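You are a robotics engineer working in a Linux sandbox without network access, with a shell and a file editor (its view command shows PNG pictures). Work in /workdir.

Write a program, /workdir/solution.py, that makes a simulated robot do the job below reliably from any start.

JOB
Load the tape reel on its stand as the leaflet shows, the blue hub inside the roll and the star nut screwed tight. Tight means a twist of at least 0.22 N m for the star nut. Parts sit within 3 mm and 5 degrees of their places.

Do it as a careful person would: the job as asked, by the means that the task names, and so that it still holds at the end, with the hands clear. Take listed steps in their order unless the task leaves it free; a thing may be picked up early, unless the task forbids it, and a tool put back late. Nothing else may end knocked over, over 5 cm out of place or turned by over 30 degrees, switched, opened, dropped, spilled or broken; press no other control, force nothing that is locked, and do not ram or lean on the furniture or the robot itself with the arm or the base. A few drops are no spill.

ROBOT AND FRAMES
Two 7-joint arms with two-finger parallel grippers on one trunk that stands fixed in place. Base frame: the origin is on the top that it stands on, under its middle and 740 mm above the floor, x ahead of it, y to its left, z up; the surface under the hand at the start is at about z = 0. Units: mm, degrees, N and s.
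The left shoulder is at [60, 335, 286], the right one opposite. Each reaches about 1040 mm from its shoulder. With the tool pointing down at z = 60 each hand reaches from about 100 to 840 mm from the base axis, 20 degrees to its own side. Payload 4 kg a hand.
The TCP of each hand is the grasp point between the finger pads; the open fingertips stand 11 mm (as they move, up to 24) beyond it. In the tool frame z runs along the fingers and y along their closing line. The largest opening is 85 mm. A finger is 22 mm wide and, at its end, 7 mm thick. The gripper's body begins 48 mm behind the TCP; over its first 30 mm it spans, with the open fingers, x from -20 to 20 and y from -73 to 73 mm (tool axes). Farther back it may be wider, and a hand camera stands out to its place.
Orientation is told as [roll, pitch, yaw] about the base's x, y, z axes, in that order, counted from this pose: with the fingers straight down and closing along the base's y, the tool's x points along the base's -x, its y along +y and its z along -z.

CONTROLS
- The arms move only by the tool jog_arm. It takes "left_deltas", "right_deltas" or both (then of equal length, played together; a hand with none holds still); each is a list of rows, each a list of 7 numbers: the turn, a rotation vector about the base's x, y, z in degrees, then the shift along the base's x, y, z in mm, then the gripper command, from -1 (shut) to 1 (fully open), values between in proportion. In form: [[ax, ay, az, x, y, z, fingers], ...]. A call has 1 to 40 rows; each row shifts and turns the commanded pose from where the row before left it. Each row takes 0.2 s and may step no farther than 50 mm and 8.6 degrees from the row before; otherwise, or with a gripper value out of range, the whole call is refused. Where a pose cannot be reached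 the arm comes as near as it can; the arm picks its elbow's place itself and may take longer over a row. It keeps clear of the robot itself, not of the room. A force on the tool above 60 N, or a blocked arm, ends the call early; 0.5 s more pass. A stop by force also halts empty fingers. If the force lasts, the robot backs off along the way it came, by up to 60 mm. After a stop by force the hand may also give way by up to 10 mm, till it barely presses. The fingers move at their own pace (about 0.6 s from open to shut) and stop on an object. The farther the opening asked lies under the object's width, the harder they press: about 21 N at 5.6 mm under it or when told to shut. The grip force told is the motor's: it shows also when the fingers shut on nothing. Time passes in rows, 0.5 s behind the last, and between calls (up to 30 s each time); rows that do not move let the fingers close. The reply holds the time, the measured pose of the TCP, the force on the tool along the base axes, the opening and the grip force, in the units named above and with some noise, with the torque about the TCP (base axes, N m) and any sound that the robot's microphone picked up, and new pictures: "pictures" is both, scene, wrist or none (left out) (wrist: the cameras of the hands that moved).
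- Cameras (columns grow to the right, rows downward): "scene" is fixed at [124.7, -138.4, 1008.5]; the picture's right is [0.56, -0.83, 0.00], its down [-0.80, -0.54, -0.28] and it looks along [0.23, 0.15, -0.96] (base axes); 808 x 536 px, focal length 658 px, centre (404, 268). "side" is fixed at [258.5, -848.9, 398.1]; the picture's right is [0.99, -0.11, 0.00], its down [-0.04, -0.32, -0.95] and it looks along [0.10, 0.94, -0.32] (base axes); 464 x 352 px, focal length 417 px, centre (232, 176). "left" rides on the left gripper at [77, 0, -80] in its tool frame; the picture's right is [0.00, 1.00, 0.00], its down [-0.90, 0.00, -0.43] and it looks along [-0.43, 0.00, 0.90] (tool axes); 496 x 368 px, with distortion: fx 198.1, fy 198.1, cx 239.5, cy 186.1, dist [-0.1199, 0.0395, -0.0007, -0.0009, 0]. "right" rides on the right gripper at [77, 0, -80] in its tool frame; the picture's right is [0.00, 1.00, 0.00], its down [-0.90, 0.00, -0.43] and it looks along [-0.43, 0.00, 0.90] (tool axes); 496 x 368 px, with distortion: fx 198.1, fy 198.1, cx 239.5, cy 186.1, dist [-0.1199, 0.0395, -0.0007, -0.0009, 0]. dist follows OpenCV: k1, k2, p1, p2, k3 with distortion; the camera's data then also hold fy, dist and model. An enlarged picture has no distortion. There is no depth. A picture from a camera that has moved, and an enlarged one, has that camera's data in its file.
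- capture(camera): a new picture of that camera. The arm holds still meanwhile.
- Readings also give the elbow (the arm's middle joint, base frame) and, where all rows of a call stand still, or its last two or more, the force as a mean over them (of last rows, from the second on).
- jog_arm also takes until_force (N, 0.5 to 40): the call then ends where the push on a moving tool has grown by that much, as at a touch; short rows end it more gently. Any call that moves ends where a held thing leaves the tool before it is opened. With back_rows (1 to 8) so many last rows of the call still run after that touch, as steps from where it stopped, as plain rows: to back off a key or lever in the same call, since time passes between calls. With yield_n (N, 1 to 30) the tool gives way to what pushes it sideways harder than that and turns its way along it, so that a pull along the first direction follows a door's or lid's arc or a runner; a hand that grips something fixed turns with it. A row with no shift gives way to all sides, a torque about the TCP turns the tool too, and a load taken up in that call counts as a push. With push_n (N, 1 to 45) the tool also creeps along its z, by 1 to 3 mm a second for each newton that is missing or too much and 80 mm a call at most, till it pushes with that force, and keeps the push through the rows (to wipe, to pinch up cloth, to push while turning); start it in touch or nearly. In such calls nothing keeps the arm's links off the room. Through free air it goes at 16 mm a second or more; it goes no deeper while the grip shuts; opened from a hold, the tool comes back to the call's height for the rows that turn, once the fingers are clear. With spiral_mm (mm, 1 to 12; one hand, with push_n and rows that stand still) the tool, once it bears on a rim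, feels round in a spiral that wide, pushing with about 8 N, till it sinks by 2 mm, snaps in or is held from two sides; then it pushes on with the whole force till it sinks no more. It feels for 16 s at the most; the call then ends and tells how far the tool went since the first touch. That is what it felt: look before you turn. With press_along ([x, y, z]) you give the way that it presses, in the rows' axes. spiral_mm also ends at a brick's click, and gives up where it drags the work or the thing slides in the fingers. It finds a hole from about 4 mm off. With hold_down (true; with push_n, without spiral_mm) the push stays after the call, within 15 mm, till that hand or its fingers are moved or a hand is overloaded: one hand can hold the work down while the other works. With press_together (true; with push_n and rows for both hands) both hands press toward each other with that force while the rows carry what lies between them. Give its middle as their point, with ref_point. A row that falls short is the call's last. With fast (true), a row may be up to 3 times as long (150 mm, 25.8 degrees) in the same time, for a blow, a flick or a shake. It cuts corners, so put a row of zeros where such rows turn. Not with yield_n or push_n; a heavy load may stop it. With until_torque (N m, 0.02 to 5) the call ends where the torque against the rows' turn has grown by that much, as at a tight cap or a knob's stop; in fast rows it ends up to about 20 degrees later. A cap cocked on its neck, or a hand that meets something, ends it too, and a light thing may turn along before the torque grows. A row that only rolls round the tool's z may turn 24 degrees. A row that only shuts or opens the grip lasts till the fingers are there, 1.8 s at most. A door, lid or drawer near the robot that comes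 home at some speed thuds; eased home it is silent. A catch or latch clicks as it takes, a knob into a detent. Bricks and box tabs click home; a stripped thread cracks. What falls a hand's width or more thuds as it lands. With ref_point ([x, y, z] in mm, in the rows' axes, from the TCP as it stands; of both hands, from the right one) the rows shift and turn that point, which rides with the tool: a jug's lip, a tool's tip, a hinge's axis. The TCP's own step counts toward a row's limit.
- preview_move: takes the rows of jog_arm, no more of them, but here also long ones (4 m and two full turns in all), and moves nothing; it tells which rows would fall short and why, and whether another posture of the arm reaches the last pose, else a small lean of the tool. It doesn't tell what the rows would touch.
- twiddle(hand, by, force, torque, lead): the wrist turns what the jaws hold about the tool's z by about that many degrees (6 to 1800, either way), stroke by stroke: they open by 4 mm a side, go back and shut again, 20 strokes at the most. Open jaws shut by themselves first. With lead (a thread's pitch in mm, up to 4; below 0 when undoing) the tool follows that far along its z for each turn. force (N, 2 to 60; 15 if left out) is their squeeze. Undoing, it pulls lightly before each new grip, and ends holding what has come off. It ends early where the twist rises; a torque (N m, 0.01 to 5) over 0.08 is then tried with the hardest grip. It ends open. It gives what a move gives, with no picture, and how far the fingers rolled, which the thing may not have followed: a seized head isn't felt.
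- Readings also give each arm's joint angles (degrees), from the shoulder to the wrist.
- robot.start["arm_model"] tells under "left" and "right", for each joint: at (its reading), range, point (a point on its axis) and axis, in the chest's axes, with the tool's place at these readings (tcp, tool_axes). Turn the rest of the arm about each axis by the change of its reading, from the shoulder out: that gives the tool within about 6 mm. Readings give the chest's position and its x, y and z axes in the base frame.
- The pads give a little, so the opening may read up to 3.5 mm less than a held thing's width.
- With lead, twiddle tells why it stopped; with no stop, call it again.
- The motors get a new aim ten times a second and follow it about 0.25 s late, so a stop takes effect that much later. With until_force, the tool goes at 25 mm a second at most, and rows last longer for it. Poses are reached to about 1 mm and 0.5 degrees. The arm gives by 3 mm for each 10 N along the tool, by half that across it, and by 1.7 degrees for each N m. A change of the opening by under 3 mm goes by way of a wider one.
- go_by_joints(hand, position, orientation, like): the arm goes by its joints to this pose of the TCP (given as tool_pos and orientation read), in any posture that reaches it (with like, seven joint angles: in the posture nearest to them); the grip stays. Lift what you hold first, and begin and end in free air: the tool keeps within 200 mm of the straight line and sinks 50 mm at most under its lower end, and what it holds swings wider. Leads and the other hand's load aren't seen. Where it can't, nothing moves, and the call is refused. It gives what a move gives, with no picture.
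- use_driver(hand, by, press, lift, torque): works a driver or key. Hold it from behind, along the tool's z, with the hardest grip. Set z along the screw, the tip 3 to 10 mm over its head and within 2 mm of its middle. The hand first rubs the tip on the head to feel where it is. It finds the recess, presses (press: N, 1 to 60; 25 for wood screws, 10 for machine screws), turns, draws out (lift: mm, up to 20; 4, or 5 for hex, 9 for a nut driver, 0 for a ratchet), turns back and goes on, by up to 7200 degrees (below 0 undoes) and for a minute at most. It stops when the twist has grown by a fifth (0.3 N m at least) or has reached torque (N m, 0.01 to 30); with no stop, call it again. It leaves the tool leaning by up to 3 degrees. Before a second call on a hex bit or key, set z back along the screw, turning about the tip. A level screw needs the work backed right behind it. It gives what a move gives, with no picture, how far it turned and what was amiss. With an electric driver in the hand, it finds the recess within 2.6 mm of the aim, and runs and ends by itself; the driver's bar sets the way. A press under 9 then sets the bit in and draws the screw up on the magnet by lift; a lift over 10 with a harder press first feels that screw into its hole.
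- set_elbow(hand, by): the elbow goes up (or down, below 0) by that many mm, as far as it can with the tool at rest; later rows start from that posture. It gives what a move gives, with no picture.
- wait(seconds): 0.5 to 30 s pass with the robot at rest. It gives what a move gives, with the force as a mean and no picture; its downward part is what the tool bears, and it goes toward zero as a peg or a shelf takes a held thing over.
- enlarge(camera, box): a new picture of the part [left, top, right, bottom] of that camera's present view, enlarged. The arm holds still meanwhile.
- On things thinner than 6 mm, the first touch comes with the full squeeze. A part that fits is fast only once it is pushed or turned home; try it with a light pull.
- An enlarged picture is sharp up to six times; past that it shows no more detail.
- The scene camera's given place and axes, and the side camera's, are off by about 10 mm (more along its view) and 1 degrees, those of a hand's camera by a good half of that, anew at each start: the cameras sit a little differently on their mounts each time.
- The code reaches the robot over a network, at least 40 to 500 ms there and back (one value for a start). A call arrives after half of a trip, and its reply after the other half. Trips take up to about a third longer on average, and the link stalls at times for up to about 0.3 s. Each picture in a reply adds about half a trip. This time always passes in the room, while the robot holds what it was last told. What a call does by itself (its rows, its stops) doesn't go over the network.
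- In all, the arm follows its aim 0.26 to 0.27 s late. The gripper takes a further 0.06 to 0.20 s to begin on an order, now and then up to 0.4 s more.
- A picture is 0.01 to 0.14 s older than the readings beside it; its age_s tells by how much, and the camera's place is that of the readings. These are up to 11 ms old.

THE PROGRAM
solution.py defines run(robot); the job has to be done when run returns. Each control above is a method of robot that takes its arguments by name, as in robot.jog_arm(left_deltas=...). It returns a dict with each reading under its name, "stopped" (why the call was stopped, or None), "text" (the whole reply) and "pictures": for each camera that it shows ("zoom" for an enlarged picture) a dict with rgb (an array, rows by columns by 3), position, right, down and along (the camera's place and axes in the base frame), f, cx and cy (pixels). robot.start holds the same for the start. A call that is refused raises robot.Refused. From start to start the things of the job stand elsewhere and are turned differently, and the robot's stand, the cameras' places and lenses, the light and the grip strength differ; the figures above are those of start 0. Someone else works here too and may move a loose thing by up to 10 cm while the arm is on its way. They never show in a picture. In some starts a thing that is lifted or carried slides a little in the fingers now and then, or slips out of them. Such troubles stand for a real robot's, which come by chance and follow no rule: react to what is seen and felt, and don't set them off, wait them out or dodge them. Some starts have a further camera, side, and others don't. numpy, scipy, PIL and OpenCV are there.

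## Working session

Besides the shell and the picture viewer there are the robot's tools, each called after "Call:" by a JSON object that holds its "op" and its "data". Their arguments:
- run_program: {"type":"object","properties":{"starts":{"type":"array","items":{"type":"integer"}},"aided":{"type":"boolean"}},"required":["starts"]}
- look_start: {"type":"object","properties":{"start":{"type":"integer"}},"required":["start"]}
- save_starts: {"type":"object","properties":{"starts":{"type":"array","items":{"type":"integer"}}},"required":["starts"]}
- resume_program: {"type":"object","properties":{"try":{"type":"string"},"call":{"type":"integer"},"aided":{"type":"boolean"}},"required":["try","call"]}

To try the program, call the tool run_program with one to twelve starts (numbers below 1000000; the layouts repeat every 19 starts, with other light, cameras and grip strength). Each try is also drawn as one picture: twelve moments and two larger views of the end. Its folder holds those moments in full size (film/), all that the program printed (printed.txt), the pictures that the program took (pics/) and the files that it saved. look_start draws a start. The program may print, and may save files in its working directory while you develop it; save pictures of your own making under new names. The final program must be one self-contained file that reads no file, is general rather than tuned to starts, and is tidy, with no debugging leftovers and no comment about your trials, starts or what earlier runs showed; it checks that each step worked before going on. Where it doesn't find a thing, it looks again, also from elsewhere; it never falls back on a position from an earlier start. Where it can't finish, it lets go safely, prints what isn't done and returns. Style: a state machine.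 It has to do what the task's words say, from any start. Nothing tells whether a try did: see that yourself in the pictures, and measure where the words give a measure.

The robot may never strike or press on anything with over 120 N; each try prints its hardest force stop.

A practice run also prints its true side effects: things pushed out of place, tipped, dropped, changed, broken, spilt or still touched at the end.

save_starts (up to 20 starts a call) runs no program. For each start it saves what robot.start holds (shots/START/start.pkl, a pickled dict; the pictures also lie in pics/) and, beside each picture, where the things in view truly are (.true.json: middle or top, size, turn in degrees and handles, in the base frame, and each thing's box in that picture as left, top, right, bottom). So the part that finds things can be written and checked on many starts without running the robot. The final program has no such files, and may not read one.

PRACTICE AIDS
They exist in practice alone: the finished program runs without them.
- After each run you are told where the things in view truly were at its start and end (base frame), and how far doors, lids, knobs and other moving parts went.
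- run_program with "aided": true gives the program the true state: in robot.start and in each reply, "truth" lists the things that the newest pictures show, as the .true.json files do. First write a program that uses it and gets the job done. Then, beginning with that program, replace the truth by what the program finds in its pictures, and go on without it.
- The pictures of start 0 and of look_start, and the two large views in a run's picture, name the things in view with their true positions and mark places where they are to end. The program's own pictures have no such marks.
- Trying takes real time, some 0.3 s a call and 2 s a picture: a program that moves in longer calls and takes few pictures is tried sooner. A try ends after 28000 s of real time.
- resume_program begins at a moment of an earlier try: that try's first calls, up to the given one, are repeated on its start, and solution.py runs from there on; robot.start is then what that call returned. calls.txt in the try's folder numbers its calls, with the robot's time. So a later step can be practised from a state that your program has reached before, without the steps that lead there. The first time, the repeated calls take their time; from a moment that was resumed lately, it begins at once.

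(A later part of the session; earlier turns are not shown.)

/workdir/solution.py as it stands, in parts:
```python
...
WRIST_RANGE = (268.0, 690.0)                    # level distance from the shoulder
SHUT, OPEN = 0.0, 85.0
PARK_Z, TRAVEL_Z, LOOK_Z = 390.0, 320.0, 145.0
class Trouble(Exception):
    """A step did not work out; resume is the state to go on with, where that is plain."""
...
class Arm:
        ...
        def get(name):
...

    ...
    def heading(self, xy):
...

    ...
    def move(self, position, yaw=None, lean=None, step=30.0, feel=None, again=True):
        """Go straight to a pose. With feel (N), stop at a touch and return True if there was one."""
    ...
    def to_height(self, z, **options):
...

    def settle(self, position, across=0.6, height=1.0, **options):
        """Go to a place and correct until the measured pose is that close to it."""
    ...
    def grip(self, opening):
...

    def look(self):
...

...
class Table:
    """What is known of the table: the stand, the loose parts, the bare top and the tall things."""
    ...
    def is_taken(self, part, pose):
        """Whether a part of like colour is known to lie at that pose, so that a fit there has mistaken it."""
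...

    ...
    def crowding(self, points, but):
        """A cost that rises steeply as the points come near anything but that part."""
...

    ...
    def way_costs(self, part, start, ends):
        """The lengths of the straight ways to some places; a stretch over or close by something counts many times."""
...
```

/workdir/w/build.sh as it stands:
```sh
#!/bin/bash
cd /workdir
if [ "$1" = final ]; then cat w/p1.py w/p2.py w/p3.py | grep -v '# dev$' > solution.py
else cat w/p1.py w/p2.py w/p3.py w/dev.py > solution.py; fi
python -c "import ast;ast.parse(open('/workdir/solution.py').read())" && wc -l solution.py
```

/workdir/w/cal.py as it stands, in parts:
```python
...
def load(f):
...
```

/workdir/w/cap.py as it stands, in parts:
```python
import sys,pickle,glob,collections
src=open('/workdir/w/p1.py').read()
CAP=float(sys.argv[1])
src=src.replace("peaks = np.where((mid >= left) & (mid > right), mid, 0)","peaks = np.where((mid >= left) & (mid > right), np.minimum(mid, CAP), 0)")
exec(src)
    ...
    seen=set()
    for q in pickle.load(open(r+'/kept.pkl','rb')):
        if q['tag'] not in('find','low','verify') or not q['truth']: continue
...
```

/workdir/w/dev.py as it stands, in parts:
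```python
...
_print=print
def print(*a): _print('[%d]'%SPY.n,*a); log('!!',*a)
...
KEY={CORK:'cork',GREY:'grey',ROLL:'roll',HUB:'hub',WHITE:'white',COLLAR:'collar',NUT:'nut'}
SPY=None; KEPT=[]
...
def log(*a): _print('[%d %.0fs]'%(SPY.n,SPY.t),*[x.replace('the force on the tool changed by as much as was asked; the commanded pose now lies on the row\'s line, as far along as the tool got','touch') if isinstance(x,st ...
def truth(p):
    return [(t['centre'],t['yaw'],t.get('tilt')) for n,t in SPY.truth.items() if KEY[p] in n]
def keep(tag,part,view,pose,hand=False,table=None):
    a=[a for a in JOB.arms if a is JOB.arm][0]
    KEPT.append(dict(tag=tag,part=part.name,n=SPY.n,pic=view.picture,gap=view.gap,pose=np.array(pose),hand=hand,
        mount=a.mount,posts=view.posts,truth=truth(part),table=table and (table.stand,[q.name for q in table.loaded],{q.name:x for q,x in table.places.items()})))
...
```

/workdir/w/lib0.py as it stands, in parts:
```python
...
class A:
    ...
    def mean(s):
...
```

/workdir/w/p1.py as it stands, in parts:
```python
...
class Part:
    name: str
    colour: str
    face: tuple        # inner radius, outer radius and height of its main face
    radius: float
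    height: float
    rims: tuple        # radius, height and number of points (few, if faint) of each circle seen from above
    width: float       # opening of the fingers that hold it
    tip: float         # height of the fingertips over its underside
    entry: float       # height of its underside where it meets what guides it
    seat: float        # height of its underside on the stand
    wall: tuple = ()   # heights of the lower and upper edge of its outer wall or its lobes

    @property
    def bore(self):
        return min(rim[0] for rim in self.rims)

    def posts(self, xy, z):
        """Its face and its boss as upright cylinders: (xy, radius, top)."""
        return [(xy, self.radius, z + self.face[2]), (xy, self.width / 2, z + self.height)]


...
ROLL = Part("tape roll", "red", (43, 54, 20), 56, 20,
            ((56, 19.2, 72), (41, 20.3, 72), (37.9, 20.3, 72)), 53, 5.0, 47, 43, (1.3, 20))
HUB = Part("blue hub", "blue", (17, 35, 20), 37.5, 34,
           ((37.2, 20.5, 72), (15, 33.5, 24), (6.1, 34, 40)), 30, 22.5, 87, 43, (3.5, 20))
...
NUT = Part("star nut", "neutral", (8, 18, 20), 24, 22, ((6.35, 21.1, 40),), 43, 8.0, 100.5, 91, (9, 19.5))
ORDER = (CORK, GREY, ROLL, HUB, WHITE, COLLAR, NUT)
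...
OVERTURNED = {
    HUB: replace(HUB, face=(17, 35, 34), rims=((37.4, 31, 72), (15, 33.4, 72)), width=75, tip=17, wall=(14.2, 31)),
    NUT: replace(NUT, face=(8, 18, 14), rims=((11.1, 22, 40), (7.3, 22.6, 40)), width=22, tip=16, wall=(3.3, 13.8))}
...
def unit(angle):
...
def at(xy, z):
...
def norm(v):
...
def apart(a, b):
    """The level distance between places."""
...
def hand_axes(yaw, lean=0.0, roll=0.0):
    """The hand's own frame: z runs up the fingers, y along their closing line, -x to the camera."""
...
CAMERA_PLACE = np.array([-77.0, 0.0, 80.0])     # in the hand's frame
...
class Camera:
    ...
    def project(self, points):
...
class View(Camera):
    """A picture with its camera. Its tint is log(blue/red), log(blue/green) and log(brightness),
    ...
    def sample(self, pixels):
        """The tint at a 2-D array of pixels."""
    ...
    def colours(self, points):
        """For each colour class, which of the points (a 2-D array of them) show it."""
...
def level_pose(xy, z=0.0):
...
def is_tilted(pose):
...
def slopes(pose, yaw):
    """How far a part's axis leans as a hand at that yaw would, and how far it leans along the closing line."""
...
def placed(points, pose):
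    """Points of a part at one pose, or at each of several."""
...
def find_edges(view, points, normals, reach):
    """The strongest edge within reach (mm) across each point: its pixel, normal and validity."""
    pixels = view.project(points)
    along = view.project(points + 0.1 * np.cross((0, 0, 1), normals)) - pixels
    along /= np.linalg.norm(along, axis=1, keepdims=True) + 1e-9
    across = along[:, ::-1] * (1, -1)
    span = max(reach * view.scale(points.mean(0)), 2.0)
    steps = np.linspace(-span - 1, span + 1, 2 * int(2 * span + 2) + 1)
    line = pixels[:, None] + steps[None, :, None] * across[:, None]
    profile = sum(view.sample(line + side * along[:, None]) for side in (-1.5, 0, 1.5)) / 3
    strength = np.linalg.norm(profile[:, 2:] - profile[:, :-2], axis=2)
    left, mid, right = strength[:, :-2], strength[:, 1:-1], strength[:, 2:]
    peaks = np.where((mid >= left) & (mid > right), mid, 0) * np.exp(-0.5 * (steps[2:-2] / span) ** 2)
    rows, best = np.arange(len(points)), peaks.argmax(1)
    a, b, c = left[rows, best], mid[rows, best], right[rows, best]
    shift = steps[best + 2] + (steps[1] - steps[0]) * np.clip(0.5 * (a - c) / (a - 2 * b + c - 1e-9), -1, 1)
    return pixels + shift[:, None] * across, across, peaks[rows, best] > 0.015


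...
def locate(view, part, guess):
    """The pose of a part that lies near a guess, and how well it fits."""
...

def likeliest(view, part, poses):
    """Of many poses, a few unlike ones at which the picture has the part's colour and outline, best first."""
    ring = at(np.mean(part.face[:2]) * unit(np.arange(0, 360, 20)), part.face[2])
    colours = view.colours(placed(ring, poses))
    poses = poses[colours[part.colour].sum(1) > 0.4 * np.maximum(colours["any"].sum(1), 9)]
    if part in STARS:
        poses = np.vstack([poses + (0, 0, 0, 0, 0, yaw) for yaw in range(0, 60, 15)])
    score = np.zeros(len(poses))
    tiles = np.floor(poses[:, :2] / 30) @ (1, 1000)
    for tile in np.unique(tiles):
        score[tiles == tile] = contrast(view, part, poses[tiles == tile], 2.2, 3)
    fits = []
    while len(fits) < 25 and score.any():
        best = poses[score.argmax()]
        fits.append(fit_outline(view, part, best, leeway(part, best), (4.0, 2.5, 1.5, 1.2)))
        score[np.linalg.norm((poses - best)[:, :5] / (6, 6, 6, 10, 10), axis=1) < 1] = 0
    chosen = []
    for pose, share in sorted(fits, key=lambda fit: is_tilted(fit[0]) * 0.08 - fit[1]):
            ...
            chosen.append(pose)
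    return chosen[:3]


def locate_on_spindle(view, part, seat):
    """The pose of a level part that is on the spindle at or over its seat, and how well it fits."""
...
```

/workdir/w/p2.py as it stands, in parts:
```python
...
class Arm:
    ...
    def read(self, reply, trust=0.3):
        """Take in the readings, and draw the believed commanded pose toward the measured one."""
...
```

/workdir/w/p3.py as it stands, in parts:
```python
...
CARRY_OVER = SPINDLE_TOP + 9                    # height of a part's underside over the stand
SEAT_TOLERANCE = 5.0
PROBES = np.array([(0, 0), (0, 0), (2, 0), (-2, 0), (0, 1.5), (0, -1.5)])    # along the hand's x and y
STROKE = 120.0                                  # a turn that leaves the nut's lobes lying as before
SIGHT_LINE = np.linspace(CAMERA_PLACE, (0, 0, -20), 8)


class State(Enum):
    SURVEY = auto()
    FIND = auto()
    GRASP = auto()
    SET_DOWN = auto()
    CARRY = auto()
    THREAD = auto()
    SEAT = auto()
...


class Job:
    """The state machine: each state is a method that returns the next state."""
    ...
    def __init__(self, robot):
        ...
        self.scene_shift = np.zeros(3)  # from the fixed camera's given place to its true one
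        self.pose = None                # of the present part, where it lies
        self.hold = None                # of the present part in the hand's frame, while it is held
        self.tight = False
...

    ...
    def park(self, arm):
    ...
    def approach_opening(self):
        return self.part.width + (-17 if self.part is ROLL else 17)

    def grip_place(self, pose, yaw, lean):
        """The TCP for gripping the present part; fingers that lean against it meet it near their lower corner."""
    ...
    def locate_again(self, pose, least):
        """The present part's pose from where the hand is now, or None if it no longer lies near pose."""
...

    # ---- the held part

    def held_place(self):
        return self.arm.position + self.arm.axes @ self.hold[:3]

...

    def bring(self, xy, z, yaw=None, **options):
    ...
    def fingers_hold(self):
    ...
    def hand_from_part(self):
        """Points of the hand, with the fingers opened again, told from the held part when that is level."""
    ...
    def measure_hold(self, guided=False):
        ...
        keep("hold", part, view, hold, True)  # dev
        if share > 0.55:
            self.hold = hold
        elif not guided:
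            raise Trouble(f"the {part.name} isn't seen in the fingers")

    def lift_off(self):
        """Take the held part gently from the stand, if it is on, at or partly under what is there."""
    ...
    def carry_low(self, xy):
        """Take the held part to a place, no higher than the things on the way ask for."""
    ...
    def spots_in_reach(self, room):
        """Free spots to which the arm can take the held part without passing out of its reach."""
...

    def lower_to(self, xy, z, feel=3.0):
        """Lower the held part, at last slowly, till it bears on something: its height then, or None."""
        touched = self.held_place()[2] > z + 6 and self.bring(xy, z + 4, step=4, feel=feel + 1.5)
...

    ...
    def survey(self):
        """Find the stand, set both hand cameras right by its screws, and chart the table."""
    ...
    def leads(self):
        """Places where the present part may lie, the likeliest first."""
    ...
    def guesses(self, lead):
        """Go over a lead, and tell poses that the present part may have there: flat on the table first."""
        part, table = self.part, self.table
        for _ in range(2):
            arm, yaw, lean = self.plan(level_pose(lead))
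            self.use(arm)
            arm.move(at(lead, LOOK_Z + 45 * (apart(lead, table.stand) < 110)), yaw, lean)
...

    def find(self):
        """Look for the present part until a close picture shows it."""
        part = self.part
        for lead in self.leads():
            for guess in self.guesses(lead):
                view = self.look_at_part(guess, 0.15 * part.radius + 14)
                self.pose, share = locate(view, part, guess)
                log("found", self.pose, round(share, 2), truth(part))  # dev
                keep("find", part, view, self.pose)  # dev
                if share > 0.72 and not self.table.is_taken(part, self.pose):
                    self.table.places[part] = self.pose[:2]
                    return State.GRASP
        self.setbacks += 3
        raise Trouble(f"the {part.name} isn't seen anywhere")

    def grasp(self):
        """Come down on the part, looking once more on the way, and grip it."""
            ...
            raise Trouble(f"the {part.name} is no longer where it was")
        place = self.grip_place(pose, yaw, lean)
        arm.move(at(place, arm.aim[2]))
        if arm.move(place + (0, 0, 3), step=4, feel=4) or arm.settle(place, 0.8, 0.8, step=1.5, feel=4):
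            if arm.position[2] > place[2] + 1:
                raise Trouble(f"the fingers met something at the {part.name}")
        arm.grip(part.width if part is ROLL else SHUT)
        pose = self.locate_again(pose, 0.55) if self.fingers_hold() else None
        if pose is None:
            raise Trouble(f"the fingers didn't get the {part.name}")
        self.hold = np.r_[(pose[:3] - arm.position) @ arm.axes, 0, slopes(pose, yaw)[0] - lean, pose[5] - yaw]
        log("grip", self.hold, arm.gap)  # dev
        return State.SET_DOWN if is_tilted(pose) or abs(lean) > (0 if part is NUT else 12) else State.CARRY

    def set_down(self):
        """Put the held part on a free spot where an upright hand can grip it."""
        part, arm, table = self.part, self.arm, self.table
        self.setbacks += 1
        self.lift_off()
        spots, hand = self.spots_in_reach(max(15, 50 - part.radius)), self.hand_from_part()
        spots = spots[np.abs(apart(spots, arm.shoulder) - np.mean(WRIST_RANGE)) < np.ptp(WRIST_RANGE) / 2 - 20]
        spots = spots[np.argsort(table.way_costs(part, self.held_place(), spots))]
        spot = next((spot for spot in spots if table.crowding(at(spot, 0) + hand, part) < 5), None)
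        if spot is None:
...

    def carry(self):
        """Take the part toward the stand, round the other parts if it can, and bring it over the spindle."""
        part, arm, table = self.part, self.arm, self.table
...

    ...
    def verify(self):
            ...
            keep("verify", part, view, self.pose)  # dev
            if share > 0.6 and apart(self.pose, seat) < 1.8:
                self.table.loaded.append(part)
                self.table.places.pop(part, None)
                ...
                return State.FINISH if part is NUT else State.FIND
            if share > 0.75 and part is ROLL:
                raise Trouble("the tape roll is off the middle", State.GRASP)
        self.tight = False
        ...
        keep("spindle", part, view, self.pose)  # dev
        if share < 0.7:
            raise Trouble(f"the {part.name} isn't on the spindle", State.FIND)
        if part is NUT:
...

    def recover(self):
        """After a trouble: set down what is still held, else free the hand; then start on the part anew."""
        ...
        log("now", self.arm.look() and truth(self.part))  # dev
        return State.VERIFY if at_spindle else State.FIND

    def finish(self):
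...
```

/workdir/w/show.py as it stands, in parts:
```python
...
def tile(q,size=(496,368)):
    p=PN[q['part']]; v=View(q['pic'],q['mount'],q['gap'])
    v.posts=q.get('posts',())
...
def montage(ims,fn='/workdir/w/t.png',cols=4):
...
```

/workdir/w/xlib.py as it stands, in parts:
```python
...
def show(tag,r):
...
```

```bash
cd /workdir; cat w/cap9.txt; echo; cat w/cap12.txt
```

```text
('blue hub', False, 'find') 44 share low [0.77 0.85 0.87] mean 0.95 err rms 0.85 max 1.56 wrong -0.10
('blue hub', False, 'low') 72 share low [0.8  0.8  0.83] mean 0.96 err rms 0.97 max 1.63 wrong -1.00
('blue hub', False, 'verify') 34 share low [0.66 0.71 0.73] mean 0.81 err rms 0.96 max 1.51 wrong -1.00
('blue hub', True, 'find') 3 share low [0.97 0.98 0.98] mean 0.98 err rms 0.50 max 0.58 wrong -0.17
('blue hub', True, 'low') 2 share low [0.92 0.97] mean 0.95 err rms 0.44 max 0.58 wrong -1.00
('cork ring', False, 'find') 41 share low [0.91 0.93 0.95] mean 0.98 err rms 0.92 max 1.44 wrong -1.00
('cork ring', False, 'low') 76 share low [0.96 0.96 0.96] mean 0.99 err rms 0.90 max 1.56 wrong -1.00
('cork ring', False, 'verify') 36 share low [0.88 0.89 0.91] mean 0.95 err rms 0.83 max 1.45 wrong -1.00
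('grey flange', False, 'find') 47 share low [0.85 0.93 0.94] mean 0.98 err rms 0.89 max 1.41 wrong -1.00
('grey flange', False, 'low') 72 share low [0.73 0.78 0.78] mean 0.92 err rms 0.85 max 1.70 wrong -1.00
('grey flange', False, 'verify') 36 share low [0.94 0.95 0.95] mean 0.97 err rms 0.91 max 1.53 wrong -1.00
('star nut', False, 'find') 34 share low [0.72 0.75 0.77] mean 0.90 err rms 1.03 max 1.80 wrong -0.16
('star nut', False, 'low') 64 share low [0.79 0.84 0.84] mean 0.97 err rms 1.04 max 1.73 wrong -1.00
('star nut', False, 'verify') 27 share low [0.79 0.79 0.8 ] mean 0.90 err rms 0.95 max 1.58 wrong -1.00
('star nut', True, 'find') 9 share low [0.83 0.84 0.85] mean 0.90 err rms 1.08 max 1.71 wrong -0.06
('star nut', True, 'low') 2 share low [0.95 0.96] mean 0.95 err rms 1.22 max 1.57 wrong -1.00
('tape roll', False, 'find') 40 share low [0.95 0.95 0.96] mean 0.99 err rms 0.92 max 1.43 wrong -1.00
('tape roll', False, 'low') 72 share low [0.81 0.83 0.86] mean 0.98 err rms 0.98 max 1.84 wrong -1.00
('tape roll', False, 'verify') 36 share low [0.97 0.98 0.99] mean 0.99 err rms 0.88 max 1.32 wrong -1.00
('thrust collar', False, 'find') 41 share low [0.97 0.97 0.98] mean 0.99 err rms 0.95 max 1.39 wrong -1.00
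('thrust collar', False, 'low') 65 share low [0.75 0.9  0.91] mean 0.98 err rms 0.97 max 1.87 wrong -1.00
('thrust collar', False, 'verify') 32 share low [0.8  0.87 0.89] mean 0.95 err rms 0.86 max 1.38 wrong -1.00
('white flange', False, 'find') 40 share low [0.98 0.99 0.99] mean 1.00 err rms 0.91 max 2.60 wrong -1.00
('white flange', False, 'low') 68 share low [0.86 0.87 0.88] mean 0.95 err rms 0.90 max 1.77 wrong -1.00
('white flange', False, 'verify') 34 share low [0.95 0.95 0.95] mean 0.98 err rms 0.79 max 1.88 wrong -1.00

('blue hub', False, 'find') 44 share low [0.89 0.89 0.9 ] mean 0.98 err rms 0.83 max 1.55 wrong -0.17
('blue hub', False, 'low') 72 share low [0.8  0.81 0.88] mean 0.97 err rms 0.97 max 1.62 wrong -1.00
('blue hub', False, 'verify') 34 share low [0.82 0.89 0.9 ] mean 0.97 err rms 0.99 max 1.51 wrong -1.00
('blue hub', True, 'find') 3 share low [0.98 0.99 0.99] mean 0.99 err rms 0.60 max 0.80 wrong -0.15
('blue hub', True, 'low') 2 share low [0.96 0.97] mean 0.97 err rms 0.43 max 0.57 wrong -1.00
('cork ring', False, 'find') 41 share low [0.98 0.99 0.99] mean 1.00 err rms 0.92 max 1.44 wrong -1.00
('cork ring', False, 'low') 76 share low [0.96 0.97 0.98] mean 1.00 err rms 0.90 max 1.56 wrong -1.00
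('cork ring', False, 'verify') 36 share low [0.84 0.92 0.95] mean 0.97 err rms 0.83 max 1.44 wrong -1.00
('grey flange', False, 'find') 47 share low [0.84 0.93 0.94] mean 0.98 err rms 0.89 max 1.41 wrong -1.00
('grey flange', False, 'low') 72 share low [0.73 0.79 0.79] mean 0.93 err rms 0.85 max 1.60 wrong -1.00
('grey flange', False, 'verify') 36 share low [0.93 0.95 0.95] mean 0.97 err rms 0.90 max 1.52 wrong -1.00
('star nut', False, 'find') 34 share low [0.91 0.95 0.97] mean 0.99 err rms 1.03 max 1.78 wrong -0.27
('star nut', False, 'low') 64 share low [0.97 0.97 0.97] mean 0.99 err rms 1.06 max 1.89 wrong -1.00
('star nut', False, 'verify') 27 share low [0.85 0.85 0.88] mean 0.94 err rms 0.95 max 1.71 wrong -1.00
('star nut', True, 'find') 9 share low [0.89 0.91 0.92] mean 0.94 err rms 1.08 max 1.67 wrong -0.12
('star nut', True, 'low') 2 share low [0.95 0.97] mean 0.96 err rms 1.09 max 1.46 wrong -1.00
('tape roll', False, 'find') 40 share low [0.99 0.99 0.99] mean 1.00 err rms 0.92 max 1.39 wrong -1.00
('tape roll', False, 'low') 72 share low [0.81 0.83 0.87] mean 0.98 err rms 0.98 max 1.84 wrong -1.00
('tape roll', False, 'verify') 36 share low [1. 1. 1.] mean 1.00 err rms 0.88 max 1.32 wrong -1.00
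('thrust collar', False, 'find') 41 share low [0.97 0.98 0.98] mean 1.00 err rms 0.93 max 1.40 wrong -1.00
('thrust collar', False, 'low') 65 share low [0.75 0.92 0.92] mean 0.99 err rms 1.01 max 1.96 wrong -1.00
('thrust collar', False, 'verify') 32 share low [0.82 0.86 0.89] mean 0.96 err rms 0.86 max 1.43 wrong -1.00
('white flange', False, 'find') 40 share low [0.98 0.99 0.99] mean 1.00 err rms 0.91 max 2.60 wrong -1.00
('white flange', False, 'low') 68 share low [0.86 0.87 0.89] mean 0.96 err rms 0.90 max 1.77 wrong -1.00
('white flange', False, 'verify') 34 share low [0.95 0.95 0.95] mean 0.98 err rms 0.79 max 1.88 wrong -1.00
```

```bash
cd /workdir; cat > w/cap2.py <<'E'
import sys,pickle,glob,collections
src=open('/workdir/w/p1.py').read()
CAP=float(sys.argv[1])
src=src.replace("peaks = np.where((mid >= left) & (mid > right), mid, 0)","peaks = np.where((mid >= left) & (mid > right), np.minimum(mid, CAP), 0)")
exec(src)
np.set_printoptions(precision=2,suppress=True,linewidth=220)
PN={p.name:p for p in ORDER}
D=collections.defaultdict(list)
for k,r in enumerate(sorted(glob.glob('/workdir/runs/02[13]*'))):
    seen=set()
    for q in pickle.load(open(r+'/kept.pkl','rb')):
        if not q['truth']: continue
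        t=q['truth'][0]; P=PN[q['part']]
        def view():
            v=View(q['pic'],q['mount'],q['gap']); v.posts=q['posts']; return v
        if q['tag']=='verify' and '023' in r and k%2 and (P,'v') not in seen:
            seen.add((P,'v')); v=view(); seat=level_pose(np.array(t[0][:2])+.5,P.seat)
            if P is not NUT:
                N=ORDER[ORDER.index(P)+1]; g=level_pose(seat,N.seat); p,s=locate(v,N,g); D['absent',N.name].append((s,apart(p,g)))
                p,s=locate_on_spindle(v,N,g); D['absent high',N.name].append((s,0))
            for dz in (4,8):
                g=seat-(0,0,dz,0,0,0); p,s=locate(v,P,g); D['high%d'%dz,P.name].append((s,apart(p,g)))
        if q['tag']=='find' and '021' in r:
            far=np.linalg.norm(q['pose'][:2]-t[0][:2])>20
            kind='elsewhere' if far else 'level on tilted' if 6<t[2]<170 and not is_tilted(q['pose']) else 'tilted ok' if is_tilted(q['pose']) and 6<t[2]<70 else None
            if kind and sum(1 for x in seen if x[:2]==(P,kind))<2:
                seen.add((P,kind,q['n'])); p,s=locate(view(),P,q['pose']); D[kind,P.name].append((s,t[2]))
for k in sorted(D):
    a=np.array(D[k]); a=a[np.argsort(-a[:,0])]; print(k,len(a),a[:6,0],a[:6,1])
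E
export OMP_NUM_THREADS=1 OPENBLAS_NUM_THREADS=1; time (python w/cap2.py 9 > w/cap9.txt &  python w/cap2.py 0.12 > w/cap12.txt; wait); cat w/cap9.txt; echo; cat w/cap12.txt
```

```text
('absent', 'blue hub') 6 [0.79 0.55 0.53 0.5  0.5  0.49] [0.79 0.92 0.76 4.02 0.07 0.6 ]
('absent', 'grey flange') 6 [0.35 0.34 0.33 0.31 0.3  0.29] [6.57 6.26 6.62 6.77 4.85 5.16]
('absent', 'star nut') 6 [0.61 0.58 0.57 0.54 0.53 0.53] [6.81 7.44 8.42 6.3  5.07 8.18]
('absent', 'tape roll') 6 [0.1  0.1  0.09 0.09 0.09 0.09] [ 3.39  3.58 12.66  3.89  3.11  3.45]
('absent', 'thrust collar') 6 [0.7  0.66 0.61 0.59 0.57 0.54] [3.98 5.49 3.33 3.67 4.85 5.81]
('absent', 'white flange') 6 [0.35 0.34 0.34 0.3  0.29 0.28] [0.84 1.04 0.24 1.32 4.87 0.54]
('absent high', 'blue hub') 6 [0.85 0.84 0.83 0.79 0.79 0.75] [0. 0. 0. 0. 0. 0.]
('absent high', 'grey flange') 6 [0.28 0.25 0.25 0.24 0.24 0.23] [0. 0. 0. 0. 0. 0.]
('absent high', 'star nut') 6 [0.53 0.52 0.43 0.34 0.25 0.23] [0. 0. 0. 0. 0. 0.]
('absent high', 'tape roll') 6 [0.33 0.33 0.33 0.33 0.32 0.09] [0. 0. 0. 0. 0. 0.]
('absent high', 'thrust collar') 6 [0.47 0.46 0.44 0.43 0.41 0.35] [0. 0. 0. 0. 0. 0.]
('absent high', 'white flange') 6 [0.4  0.4  0.38 0.34 0.34 0.3 ] [0. 0. 0. 0. 0. 0.]
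('elsewhere', 'star nut') 6 [0.64 0.58 0.57 0.56 0.53 0.52] [180. 180. 180. 177. 180. 180.]
('elsewhere', 'thrust collar') 6 [0.63 0.6  0.6  0.59 0.51 0.41] [47. 90. 47. 90. 98. 98.]
('high4', 'blue hub') 6 [0.39 0.36 0.33 0.31 0.27 0.25] [ 8.2  12.2   8.85 11.61 12.83 12.13]
('high4', 'cork ring') 6 [0.91 0.9  0.89 0.88 0.76 0.74] [1.29 2.03 1.23 2.13 1.37 0.43]
('high4', 'grey flange') 6 [0.42 0.41 0.4  0.4  0.39 0.37] [0.98 2.81 2.6  2.96 1.41 3.84]
('high4', 'star nut') 6 [0.88 0.82 0.76 0.72 0.69 0.67] [1.27 2.35 2.08 1.59 1.54 1.55]
('high4', 'tape roll') 6 [0.54 0.53 0.52 0.51 0.5  0.5 ] [3.12 2.85 2.7  3.19 2.16 3.22]
('high4', 'thrust collar') 6 [0.94 0.91 0.89 0.7  0.61 0.6 ] [0.98 1.82 2.04 2.71 1.39 1.77]
('high4', 'white flange') 6 [0.29 0.29 0.28 0.28 0.28 0.25] [3.14 3.79 3.82 3.85 3.56 2.94]
('high8', 'blue hub') 6 [0.35 0.31 0.31 0.28 0.28 0.27] [ 6.82 11.83  7.45 10.86  6.18 10.07]
('high8', 'cork ring') 6 [0.62 0.6  0.58 0.57 0.56 0.56] [1.3  0.73 0.26 2.59 0.81 1.02]
('high8', 'grey flange') 6 [0.35 0.35 0.33 0.32 0.32 0.3 ] [1.14 1.35 4.43 1.52 1.26 7.03]
('high8', 'star nut') 6 [0.79 0.78 0.76 0.75 0.73 0.69] [3.97 3.21 5.35 4.71 4.26 4.73]
('high8', 'tape roll') 6 [0.52 0.52 0.51 0.5  0.5  0.49] [1.61 5.2  1.7  2.93 4.25 4.93]
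('high8', 'thrust collar') 6 [0.45 0.44 0.44 0.43 0.42 0.42] [2.61 2.43 3.46 1.76 2.99 4.77]
('high8', 'white flange') 6 [0.25 0.24 0.22 0.22 0.21 0.21] [9.73 7.52 6.13 6.76 5.45 8.69]
('level on tilted', 'blue hub') 6 [0.49 0.49 0.46 0.46 0.44 0.4 ] [18. 14. 10. 28. 56. 42.]
('level on tilted', 'cork ring') 4 [0.65 0.57 0.52 0.39] [16. 20. 19. 30.]
('level on tilted', 'grey flange') 3 [0.56 0.51 0.46] [ 8.  7. 10.]
('level on tilted', 'tape roll') 5 [0.57 0.47 0.4  0.29 0.28] [ 8. 11. 13. 22. 24.]
('level on tilted', 'thrust collar') 2 [0.59 0.39] [47. 37.]
('level on tilted', 'white flange') 2 [0.43 0.41] [8. 7.]
('tilted ok', 'blue hub') 8 [0.99 0.99 0.99 0.98 0.97 0.95] [18. 42. 28. 56. 10. 66.]
('tilted ok', 'cork ring') 5 [1.   0.99 0.99 0.99 0.99] [16. 30. 19. 20. 14.]
('tilted ok', 'grey flange') 6 [1.   0.99 0.97 0.92 0.91 0.89] [11.  8.  7.  9. 15. 10.]
('tilted ok', 'tape roll') 6 [1.   1.   1.   1.   0.99 0.98] [13. 11. 30.  8. 22. 24.]
('tilted ok', 'thrust collar') 3 [0.95 0.58 0.53] [37. 47. 47.]
('tilted ok', 'white flange') 7 [0.98 0.97 0.96 0.95 0.92 0.91] [23. 21.  8. 21. 20. 29.]

('absent', 'blue hub') 6 [0.8  0.56 0.55 0.55 0.51 0.5 ] [0.79 0.91 0.68 4.01 0.06 3.98]
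('absent', 'grey flange') 6 [0.37 0.37 0.36 0.36 0.35 0.34] [6.27 7.19 6.63 6.65 5.04 5.26]
('absent', 'star nut') 6 [0.61 0.6  0.58 0.57 0.56 0.53] [7.46 6.75 7.97 5.13 5.96 8.21]
('absent', 'tape roll') 6 [0.1  0.1  0.09 0.09 0.09 0.09] [ 3.39  3.58 12.66  3.89  3.12  3.45]
('absent', 'thrust collar') 6 [0.74 0.7  0.63 0.58 0.58 0.56] [4.11 5.48 3.66 3.44 4.9  5.92]
('absent', 'white flange') 6 [0.33 0.33 0.32 0.32 0.29 0.29] [0.68 4.95 1.11 0.25 0.49 1.29]
('absent high', 'blue hub') 6 [0.85 0.84 0.83 0.79 0.78 0.74] [0. 0. 0. 0. 0. 0.]
('absent high', 'grey flange') 6 [0.29 0.27 0.25 0.25 0.24 0.23] [0. 0. 0. 0. 0. 0.]
('absent high', 'star nut') 6 [0.53 0.52 0.43 0.29 0.25 0.25] [0. 0. 0. 0. 0. 0.]
('absent high', 'tape roll') 6 [0.33 0.33 0.33 0.33 0.33 0.09] [0. 0. 0. 0. 0. 0.]
('absent high', 'thrust collar') 6 [0.47 0.44 0.43 0.43 0.41 0.31] [0. 0. 0. 0. 0. 0.]
('absent high', 'white flange') 6 [0.41 0.41 0.39 0.37 0.35 0.3 ] [0. 0. 0. 0. 0. 0.]
('elsewhere', 'star nut') 6 [0.62 0.61 0.58 0.57 0.55 0.47] [180. 177. 180. 180. 180. 180.]
('elsewhere', 'thrust collar') 6 [0.67 0.66 0.61 0.55 0.5  0.42] [90. 47. 90. 47. 98. 98.]
('high4', 'blue hub') 6 [0.39 0.36 0.32 0.31 0.28 0.25] [ 8.2  12.2  12.56 11.55  7.42 12.13]
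('high4', 'cork ring') 6 [0.96 0.94 0.92 0.89 0.81 0.77] [2.01 1.97 1.3  1.23 1.4  0.42]
('high4', 'grey flange') 6 [0.43 0.43 0.41 0.4  0.4  0.4 ] [1.06 2.82 2.81 2.6  2.96 3.85]
('high4', 'star nut') 6 [0.98 0.94 0.92 0.92 0.86 0.82] [1.05 1.15 1.95 1.23 1.17 2.11]
('high4', 'tape roll') 6 [0.53 0.53 0.52 0.52 0.51 0.5 ] [2.7  1.59 2.1  2.31 2.9  3.2 ]
('high4', 'thrust collar') 6 [0.94 0.92 0.89 0.7  0.62 0.61] [0.98 1.83 2.04 2.71 1.73 1.39]
('high4', 'white flange') 6 [0.31 0.31 0.3  0.28 0.28 0.28] [3.9  3.09 3.69 3.55 3.06 3.78]
('high8', 'blue hub') 6 [0.35 0.31 0.31 0.28 0.27 0.27] [ 6.82 11.83  7.41 10.86  9.16  6.14]
('high8', 'cork ring') 6 [0.62 0.6  0.59 0.59 0.58 0.57] [1.29 0.74 0.81 2.57 0.26 1.02]
('high8', 'grey flange') 6 [0.35 0.34 0.33 0.33 0.31 0.3 ] [1.17 6.71 4.43 0.17 6.98 7.03]
('high8', 'star nut') 6 [0.87 0.86 0.85 0.83 0.81 0.74] [5.44 3.26 4.73 4.02 3.16 2.78]
('high8', 'tape roll') 6 [0.57 0.55 0.55 0.51 0.5  0.48] [1.57 1.75 1.09 1.4  5.01 4.33]
('high8', 'thrust collar') 6 [0.47 0.45 0.45 0.44 0.44 0.43] [3.43 4.41 2.61 2.43 3.46 1.79]
('high8', 'white flange') 6 [0.27 0.24 0.23 0.22 0.21 0.21] [9.91 8.81 7.35 7.71 5.48 6.61]
('level on tilted', 'blue hub') 6 [0.54 0.49 0.46 0.46 0.44 0.37] [14. 56. 18. 10. 28. 42.]
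('level on tilted', 'cork ring') 4 [0.64 0.62 0.58 0.4 ] [16. 20. 19. 30.]
('level on tilted', 'grey flange') 3 [0.6  0.51 0.45] [ 8.  7. 10.]
('level on tilted', 'tape roll') 5 [0.56 0.5  0.36 0.28 0.27] [ 8. 11. 13. 22. 24.]
('level on tilted', 'thrust collar') 2 [0.58 0.39] [47. 37.]
('level on tilted', 'white flange') 2 [0.43 0.41] [8. 7.]
('tilted ok', 'blue hub') 8 [1.   0.99 0.99 0.98 0.98 0.97] [28. 14. 42. 56. 10. 18.]
('tilted ok', 'cork ring') 5 [1.   1.   1.   1.   0.99] [19. 16. 20. 30. 14.]
('tilted ok', 'grey flange') 6 [0.99 0.99 0.97 0.92 0.92 0.91] [11.  8.  7. 15.  9. 10.]
('tilted ok', 'tape roll') 6 [1.   1.   1.   1.   0.99 0.99] [13. 11. 30.  8. 24. 22.]
('tilted ok', 'thrust collar') 3 [0.94 0.56 0.54] [37. 47. 47.]
('tilted ok', 'white flange') 7 [0.99 0.97 0.97 0.95 0.92 0.92] [23. 21.  8. 21. 20. 29.]
real	1m57.871s
user	2m34.351s
sys	0m58.366s
```

```bash
cd /workdir; cat > w/col.py <<'E'
import sys,pickle,glob,collections
exec(open('/workdir/w/p1.py').read())
np.set_printoptions(precision=2,suppress=True,linewidth=220)
PN={p.name:p for p in ORDER}
D=collections.defaultdict(list)
def frac(v,P,pose):
    ring=at(np.mean(P.face[:2])*unit(np.arange(0,360,20)),P.face[2]); c=v.colours(placed(ring,pose[None]))
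    return c[P.colour].sum()/max(c['any'].sum(),9)
for k,r in enumerate(sorted(glob.glob('/workdir/runs/02[0-3]*'))):
    for q in pickle.load(open(r+'/kept.pkl','rb')):
        if not q['truth'] or q['tag'] not in('find','verify','spindle'): continue
        t=q['truth'][0]; P=PN[q['part']]
        if np.linalg.norm(q['pose'][:2]-t[0][:2])>4 or t[2]>70: continue
        v=View(q['pic'],q['mount'],q['gap']); v.posts=q['posts']
        D[q['tag'],P.name].append(frac(v,P,q['pose']))
        if q['tag']=='verify' and P is ROLL: D['absent','hub'].append(-max(frac(v,HUB,level_pose(q['pose'],z)) for z in (43,50,60,80)))
for k in sorted(D): print(k,len(D[k]),np.sort(D[k])[:7])
E
OMP_NUM_THREADS=1 python w/col.py
```

```text
('absent', 'hub') 50 [-0. -0. -0. -0. -0. -0. -0.]
('find', 'blue hub') 70 [0.94 1.   1.   1.   1.   1.   1.  ]
('find', 'cork ring') 79 [1. 1. 1. 1. 1. 1. 1.]
('find', 'grey flange') 89 [0.61 0.61 0.67 0.72 0.72 0.83 1.  ]
('find', 'star nut') 56 [1. 1. 1. 1. 1. 1. 1.]
('find', 'tape roll') 76 [1. 1. 1. 1. 1. 1. 1.]
('find', 'thrust collar') 60 [0.89 1.   1.   1.   1.   1.   1.  ]
('find', 'white flange') 104 [0.89 0.89 0.94 0.94 0.94 0.94 0.94]
('spindle', 'star nut') 38 [1. 1. 1. 1. 1. 1. 1.]
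('verify', 'blue hub') 46 [0. 0. 0. 0. 0. 0. 0.]
('verify', 'cork ring') 47 [1. 1. 1. 1. 1. 1. 1.]
('verify', 'grey flange') 48 [0.65 0.82 0.83 0.88 0.88 0.94 1.  ]
('verify', 'star nut') 38 [1. 1. 1. 1. 1. 1. 1.]
('verify', 'tape roll') 50 [1. 1. 1. 1. 1. 1. 1.]
('verify', 'thrust collar') 40 [1. 1. 1. 1. 1. 1. 1.]
('verify', 'white flange') 45 [1. 1. 1. 1. 1. 1. 1.]
```

```bash
cd /workdir; cat > w/col2.py <<'E'
exec(open('/workdir/w/show.py').read().split("if __name__")[0])
import glob
np.set_printoptions(precision=2,suppress=True,linewidth=220)
ims=[];n=0
for k,r in enumerate(sorted(glob.glob('/workdir/runs/02[0-3]*'))):
    for q in pickle.load(open(r+'/kept.pkl','rb')):
        if q['tag']!='verify' or 'hub' not in q['part']: continue
        v=View(q['pic'],q['mount'],q['gap']); v.posts=q['posts']
        ring=placed(at(26*unit(np.arange(0,360,20)),20),q['pose'][None]); c=v.colours(ring)
        n+=1
        if n%5==0: print(r[-11:],c['blue'].sum(),c['any'].sum(),np.median(v.sample(v.project(ring))[0],0)); ims.append(tile(q,(400,297)))
montage(ims[:8])
E
OMP_NUM_THREADS=1 python w/col2.py
```

```text
020_start17 0.0 0.0 [0.19 0.23 0.01]
/020_start5 0.0 0.0 [ 0.15  0.21 -0.05]
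021_start11 0.0 0.0 [ 0.29  0.27 -0.2 ]
/021_start4 0.0 0.0 [ 0.32  0.28 -0.13]
022_start24 0.0 0.0 [ 0.16  0.22 -0.08]
022_start29 0.0 0.0 [ 0.35  0.3  -0.38]
023_start34 0.0 0.0 [ 0.22  0.23 -0.15]
023_start39 0.0 0.0 [ 0.33  0.28 -0.25]
023_start47 0.0 0.0 [ 0.23  0.24 -0.21]
```

View /workdir/w/t.png

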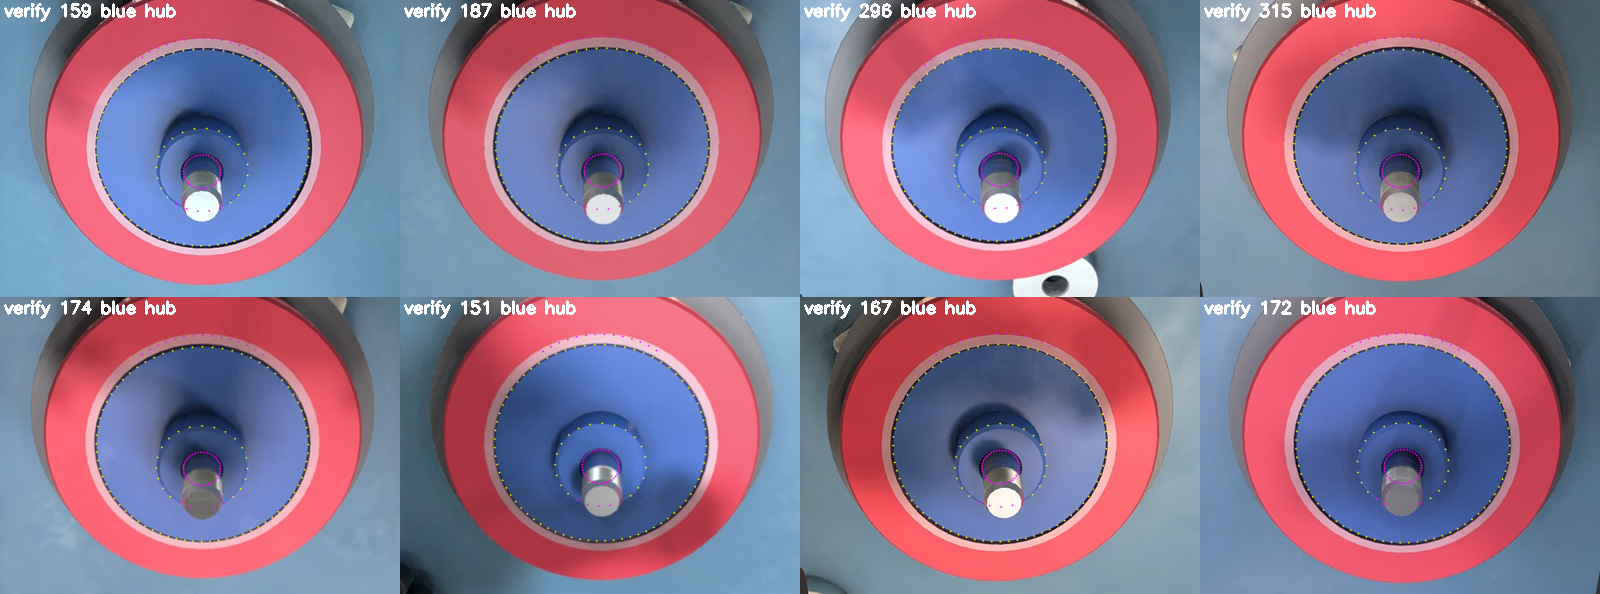

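```bash
cd /workdir; python - <<'E'
def edit(fn, pairs):
    s=open(fn).read()
    for a,b in pairs:
        assert s.count(a)==1,(fn,a,s.count(a))
        s=s.replace(a,b)
    open(fn,'w').write(s)

edit('w/p1.py',[
("    peaks = np.where((mid >= left) & (mid > right), mid, 0) * np.exp(-0.5 * (steps[2:-2] / span) ** 2)\n",
 "    peaks = np.minimum(mid, 0.12) * (mid >= left) * (mid > right) * np.exp(-0.5 * (steps[2:-2] / span) ** 2)\n"),
('"""The strongest edge within reach (mm) across each point: its pixel, normal and validity."""',
 '"""The nearest strong edge within reach (mm) across each point: its pixel, normal and validity."""'),
('''def likeliest(view, part, poses):
    """Of many poses, a few unlike ones at which the picture has the part's colour and outline, best first."""
    ring = at(np.mean(part.face[:2]) * unit(np.arange(0, 360, 20)), part.face[2])
    colours = view.colours(placed(ring, poses))
    poses = poses[colours[part.colour].sum(1) > 0.4 * np.maximum(colours["any"].sum(1), 9)]
''','''def has_colour(view, part, poses):
    """At which of the poses the part's face would lie on its colour in the picture."""
    ring = at(np.mean(part.face[:2]) * unit(np.arange(0, 360, 20)), part.face[2] + 0.5)
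    colours = view.colours(placed(ring, np.atleast_2d(poses)))
    return colours[part.colour].sum(1) > 0.4 * np.maximum(colours["any"].sum(1), 9)


def likeliest(view, part, poses):
    """Of many poses, a few unlike ones at which the picture has the part's colour and outline, best first."""
    poses = poses[has_colour(view, part, poses)]
'''),
])

edit('w/p3.py',[
('''SIGHT_LINE = np.linspace(CAMERA_PLACE, (0, 0, -20), 8)
''','''SIGHT_LINE = np.linspace(CAMERA_PLACE, (0, 0, -20), 8)
TIPPING = (-48.0, 63.0)                         # the hand's first and last lean in turning a part over
TIPPING_LANE = np.array([(x, y, max(abs(x) - 130, 0) / 2)       # the underside of the hand and wrist meanwhile
                         for x in range(-320, 381, 35) for y in (-60, 0, 60)])
'''),
("    SET_DOWN = auto()\n","    SET_DOWN = auto()\n    TURN_OVER = auto()\n"),
('''        self.pose = None                # of the present part, where it lies
''','''        self.part = ORDER[0]            # the present part, as it looks the way it lies
        self.pose = None                # of the present part, where it lies
'''),
('''    @property
    def part(self):
        return ORDER[len(self.table.loaded)]

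''',''),
("        return self.part.width + (-17 if self.part is ROLL else 17)\n",
 "        return min(self.part.width + (-17 if self.part is ROLL else 17), OPEN)\n"),
('''    # ---- the held part

''','''    def close_on(self, pose, yaw, lean):
        """From just over the present part, bring the fingers down round it and grip."""
        part, arm, place = self.part, self.arm, self.grip_place(pose, yaw, lean)
        arm.move(at(place, arm.aim[2]), yaw, lean)
        if arm.move(place + (0, 0, 3), step=4, feel=4) or arm.settle(place, 0.8, 0.8, step=1.5, feel=4):
            if arm.position[2] > place[2] + 1:
                raise Trouble(f"the fingers met something at the {part.name}")
        arm.grip(part.width if part is ROLL else SHUT)
        if not self.fingers_hold():
            raise Trouble(f"the fingers didn't get the {part.name}")

    # ---- the held part

    def note_hold(self, pose):
        arm = self.arm
        self.hold = np.r_[(pose[:3] - arm.position) @ arm.axes, 0, slopes(pose, arm.yaw)[0] - arm.lean, pose[5] - arm.yaw]
        log("grip", self.hold, arm.gap)  # dev

'''),
('''        if share > 0.55:
            self.hold = hold
        elif not guided:
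            raise Trouble(f"the {part.name} isn't seen in the fingers")
''','''        if share < 0.55 and not guided:
            raise Trouble(f"the {part.name} isn't seen in the fingers")
        if share >= 0.55 and norm((hold - self.hold)[:5]) > HOLD_NOISE:
            self.hold = hold
'''),
("SEAT_TOLERANCE = 5.0\n","SEAT_TOLERANCE = 5.0\nHOLD_NOISE = 2.2                                # how much two sightings of an unchanged hold may differ\n"),
('''    def lower_to(self, xy, z, feel=3.0):
''','''    def nearest_spots(self, room, near, far):
        """The spots in reach that lie between two distances from the shoulder, the easiest to get to first."""
        spots = self.spots_in_reach(room)
        spots = spots[(apart(spots, self.arm.shoulder) > near) & (apart(spots, self.arm.shoulder) < far)]
        return spots[np.argsort(self.table.way_costs(self.part, self.held_place(), spots))]

    def tipping_place(self):
        """A spot and a yaw at which the hand has room to lean far to either side of the arm."""
        for spot in self.nearest_spots(30, 360, 600):
            for yaw in self.arm.heading(spot) + np.array([90, 270]):
                lane = at(spot, 0) + TIPPING_LANE @ hand_axes(yaw).T
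                if self.table.crowding(lane, self.part) < 5 and apart(lane[:, None], Table.ROBOT_FEET).min() > 70:
                    return spot, yaw
        raise Trouble(f"there is no room to turn the {self.part.name} over")

    def lower_to(self, xy, z, feel=3.0):
'''),
('''        """Look for the present part until a close picture shows it."""
        part = self.part
        for lead in self.leads():
''','''        """Look for the next part until a close picture shows it, upright or overturned."""
        table, part = self.table, ORDER[len(self.table.loaded)]
        if self.part in table.places:
            table.places[part] = table.places.pop(self.part)
        self.part = part
        for lead in self.leads():
'''),
('''                self.pose, share = locate(view, part, guess)
                log("found", self.pose, round(share, 2), truth(part))  # dev
                keep("find", part, view, self.pose)  # dev
                if share > 0.72 and not self.table.is_taken(part, self.pose):
                    self.table.places[part] = self.pose[:2]
                    return State.GRASP
''','''                fits = [(shape, *locate(view, shape, guess)) for shape in (part, OVERTURNED.get(part)) if shape]
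                shape, self.pose, share = max(fits, key=lambda fit: fit[2])
                log("found", self.pose, round(share, 2), truth(part), [round(fit[2], 2) for fit in fits])  # dev
                keep("find", shape, view, self.pose)  # dev
                if share > 0.75 and not table.is_taken(part, self.pose):
                    table.places.pop(part, None)
                    self.part, table.places[shape] = shape, self.pose[:2]
                    return State.GRASP
'''),
('''        place = self.grip_place(pose, yaw, lean)
        arm.move(at(place, arm.aim[2]))
        if arm.move(place + (0, 0, 3), step=4, feel=4) or arm.settle(place, 0.8, 0.8, step=1.5, feel=4):
            if arm.position[2] > place[2] + 1:
                raise Trouble(f"the fingers met something at the {part.name}")
        arm.grip(part.width if part is ROLL else SHUT)
        pose = self.locate_again(pose, 0.55) if self.fingers_hold() else None
        if pose is None:
            raise Trouble(f"the fingers didn't get the {part.name}")
        self.hold = np.r_[(pose[:3] - arm.position) @ arm.axes, 0, slopes(pose, yaw)[0] - lean, pose[5] - yaw]
        log("grip", self.hold, arm.gap)  # dev
        return State.SET_DOWN''','''        self.close_on(pose, yaw, lean)
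        pose = self.locate_again(pose, 0.55)
        if pose is None:
            raise Trouble(f"the {part.name} isn't seen in the fingers")
        self.note_hold(pose)
        if part in OVERTURNED.values():
            return State.TURN_OVER
        return State.SET_DOWN'''),
('''        spots, hand = self.spots_in_reach(max(15, 50 - part.radius)), self.hand_from_part()
        spots = spots[np.abs(apart(spots, arm.shoulder) - np.mean(WRIST_RANGE)) < np.ptp(WRIST_RANGE) / 2 - 20]
        spots = spots[np.argsort(table.way_costs(part, self.held_place(), spots))]
''','''        spots = self.nearest_spots(max(15, 50 - part.radius), WRIST_RANGE[0] + 20, WRIST_RANGE[1] - 20)
        hand = self.hand_from_part()
'''),
("        part, arm, table = self.part, self.arm, self.table\n        self.setbacks += 1\n        self.lift_off()\n",
 "        part, table = self.part, self.table\n        self.setbacks += 1\n        self.lift_off()\n"),
('''    def carry(self):
''','''    def turn_over(self):
        """Grip an overturned part anew at a slant, and tip it so far that it settles upright when let go."""
        part, arm = self.part, self.arm
        self.setbacks += 1
        self.lift_off()
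        spot, yaw = self.tipping_place()
        log("tipping at", spot, yaw)  # dev
        self.carry_low(spot)
        self.bring(spot, self.held_place()[2], yaw)
        self.lower_to(spot, 0)
        pose, self.hold = level_pose(self.held_place()), None
        self.table.places[part] = pose[:2]
        arm.grip(self.approach_opening())
        arm.to_height(arm.aim[2] + 12)
        self.close_on(pose, yaw, TIPPING[0])
        self.note_hold(pose)
        arm.to_height(arm.aim[2] + part.radius + 15)
        arm.move(arm.aim, yaw, TIPPING[1])
        arm.to_height(part.radius - 8, step=2, feel=3)
        log("tipped", arm.position, arm.lean, arm.gap, arm.look() and truth(part))  # dev
        self.hold = None
        arm.grip(OPEN)
        arm.move(arm.aim + 80 * arm.axes[:, 2], step=8)
        arm.move(at(arm.aim, LOOK_Z), yaw, 0.0)
        return State.FIND

    def carry(self):
'''),
('''            if share > 0.6 and apart(self.pose, seat) < 1.8:
''','''            seen = share > 0.7 and has_colour(view, part, self.pose).all()
            if seen and apart(self.pose, seat) < 1.8:
'''),
("            if share > 0.75 and part is ROLL:\n","            if seen and part is ROLL:\n"),
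("        if share < 0.7:\n            raise Trouble(f\"the {part.name} isn't on the spindle\"","        if share < 0.7 or not has_colour(view, part, self.pose).all():\n            raise Trouble(f\"the {part.name} isn't on the spindle\""),
("        return State.VERIFY if at_spindle else State.FIND\n","        return State.VERIFY if at_spindle and self.part in ORDER else State.FIND\n"),
])
edit('w/dev.py',[
("if KEY[p] in n]","if p.name.split()[{'cork ring':0,'grey flange':0,'white flange':0}.get(p.name,1)] in n]"),
("part=part.name,n=SPY.n","part=part.name,over=part not in ORDER,n=SPY.n"),
])
s=open('w/show.py').read().replace("p=PN[q['part']]; v","p=PN[q['part']]; p=OVERTURNED[p] if q.get('over') else p; v"); open('w/show.py','w').write(s)
E
cat > w/x_turn.py <<'E'

# experiment: turn the hub and the nut over, to and fro
_go=Job.run
def _test(s):
    global ORDER
    s.survey(); full=ORDER
    for target in (HUB,NUT):
        ORDER=(target,)+tuple(p for p in full if p is not target)
        s.part=target if target is HUB else s.part
        if target is NUT:
            if s.part in s.table.places: s.table.places[HUB]=s.table.places.pop(s.part)
            s.part=NUT
        for rep in range(4):
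            try:
                s.find(); log('LIES',s.part.name,s.part not in ORDER,truth(target)); _print('LIES',target.name,s.part not in ORDER,truth(target),s.pose)
                s.grasp(); s.grips=[]
                if s.part is NUT: object.__setattr__(NUT,'tip',11.0)
                s.turn_over()
            except Trouble as t:
                print('trouble',t)
                if s.recover() is State.SET_DOWN: s.set_down()
        s.find(); _print('LIES',target.name,s.part not in ORDER,truth(target),s.pose)
    s.park(s.arm)
Job.run=_test
E
w/build.sh; cat w/x_turn.py >> solution.py; python -m pyflakes solution.py 2>/dev/null | head
```

```text
1550 solution.py
```

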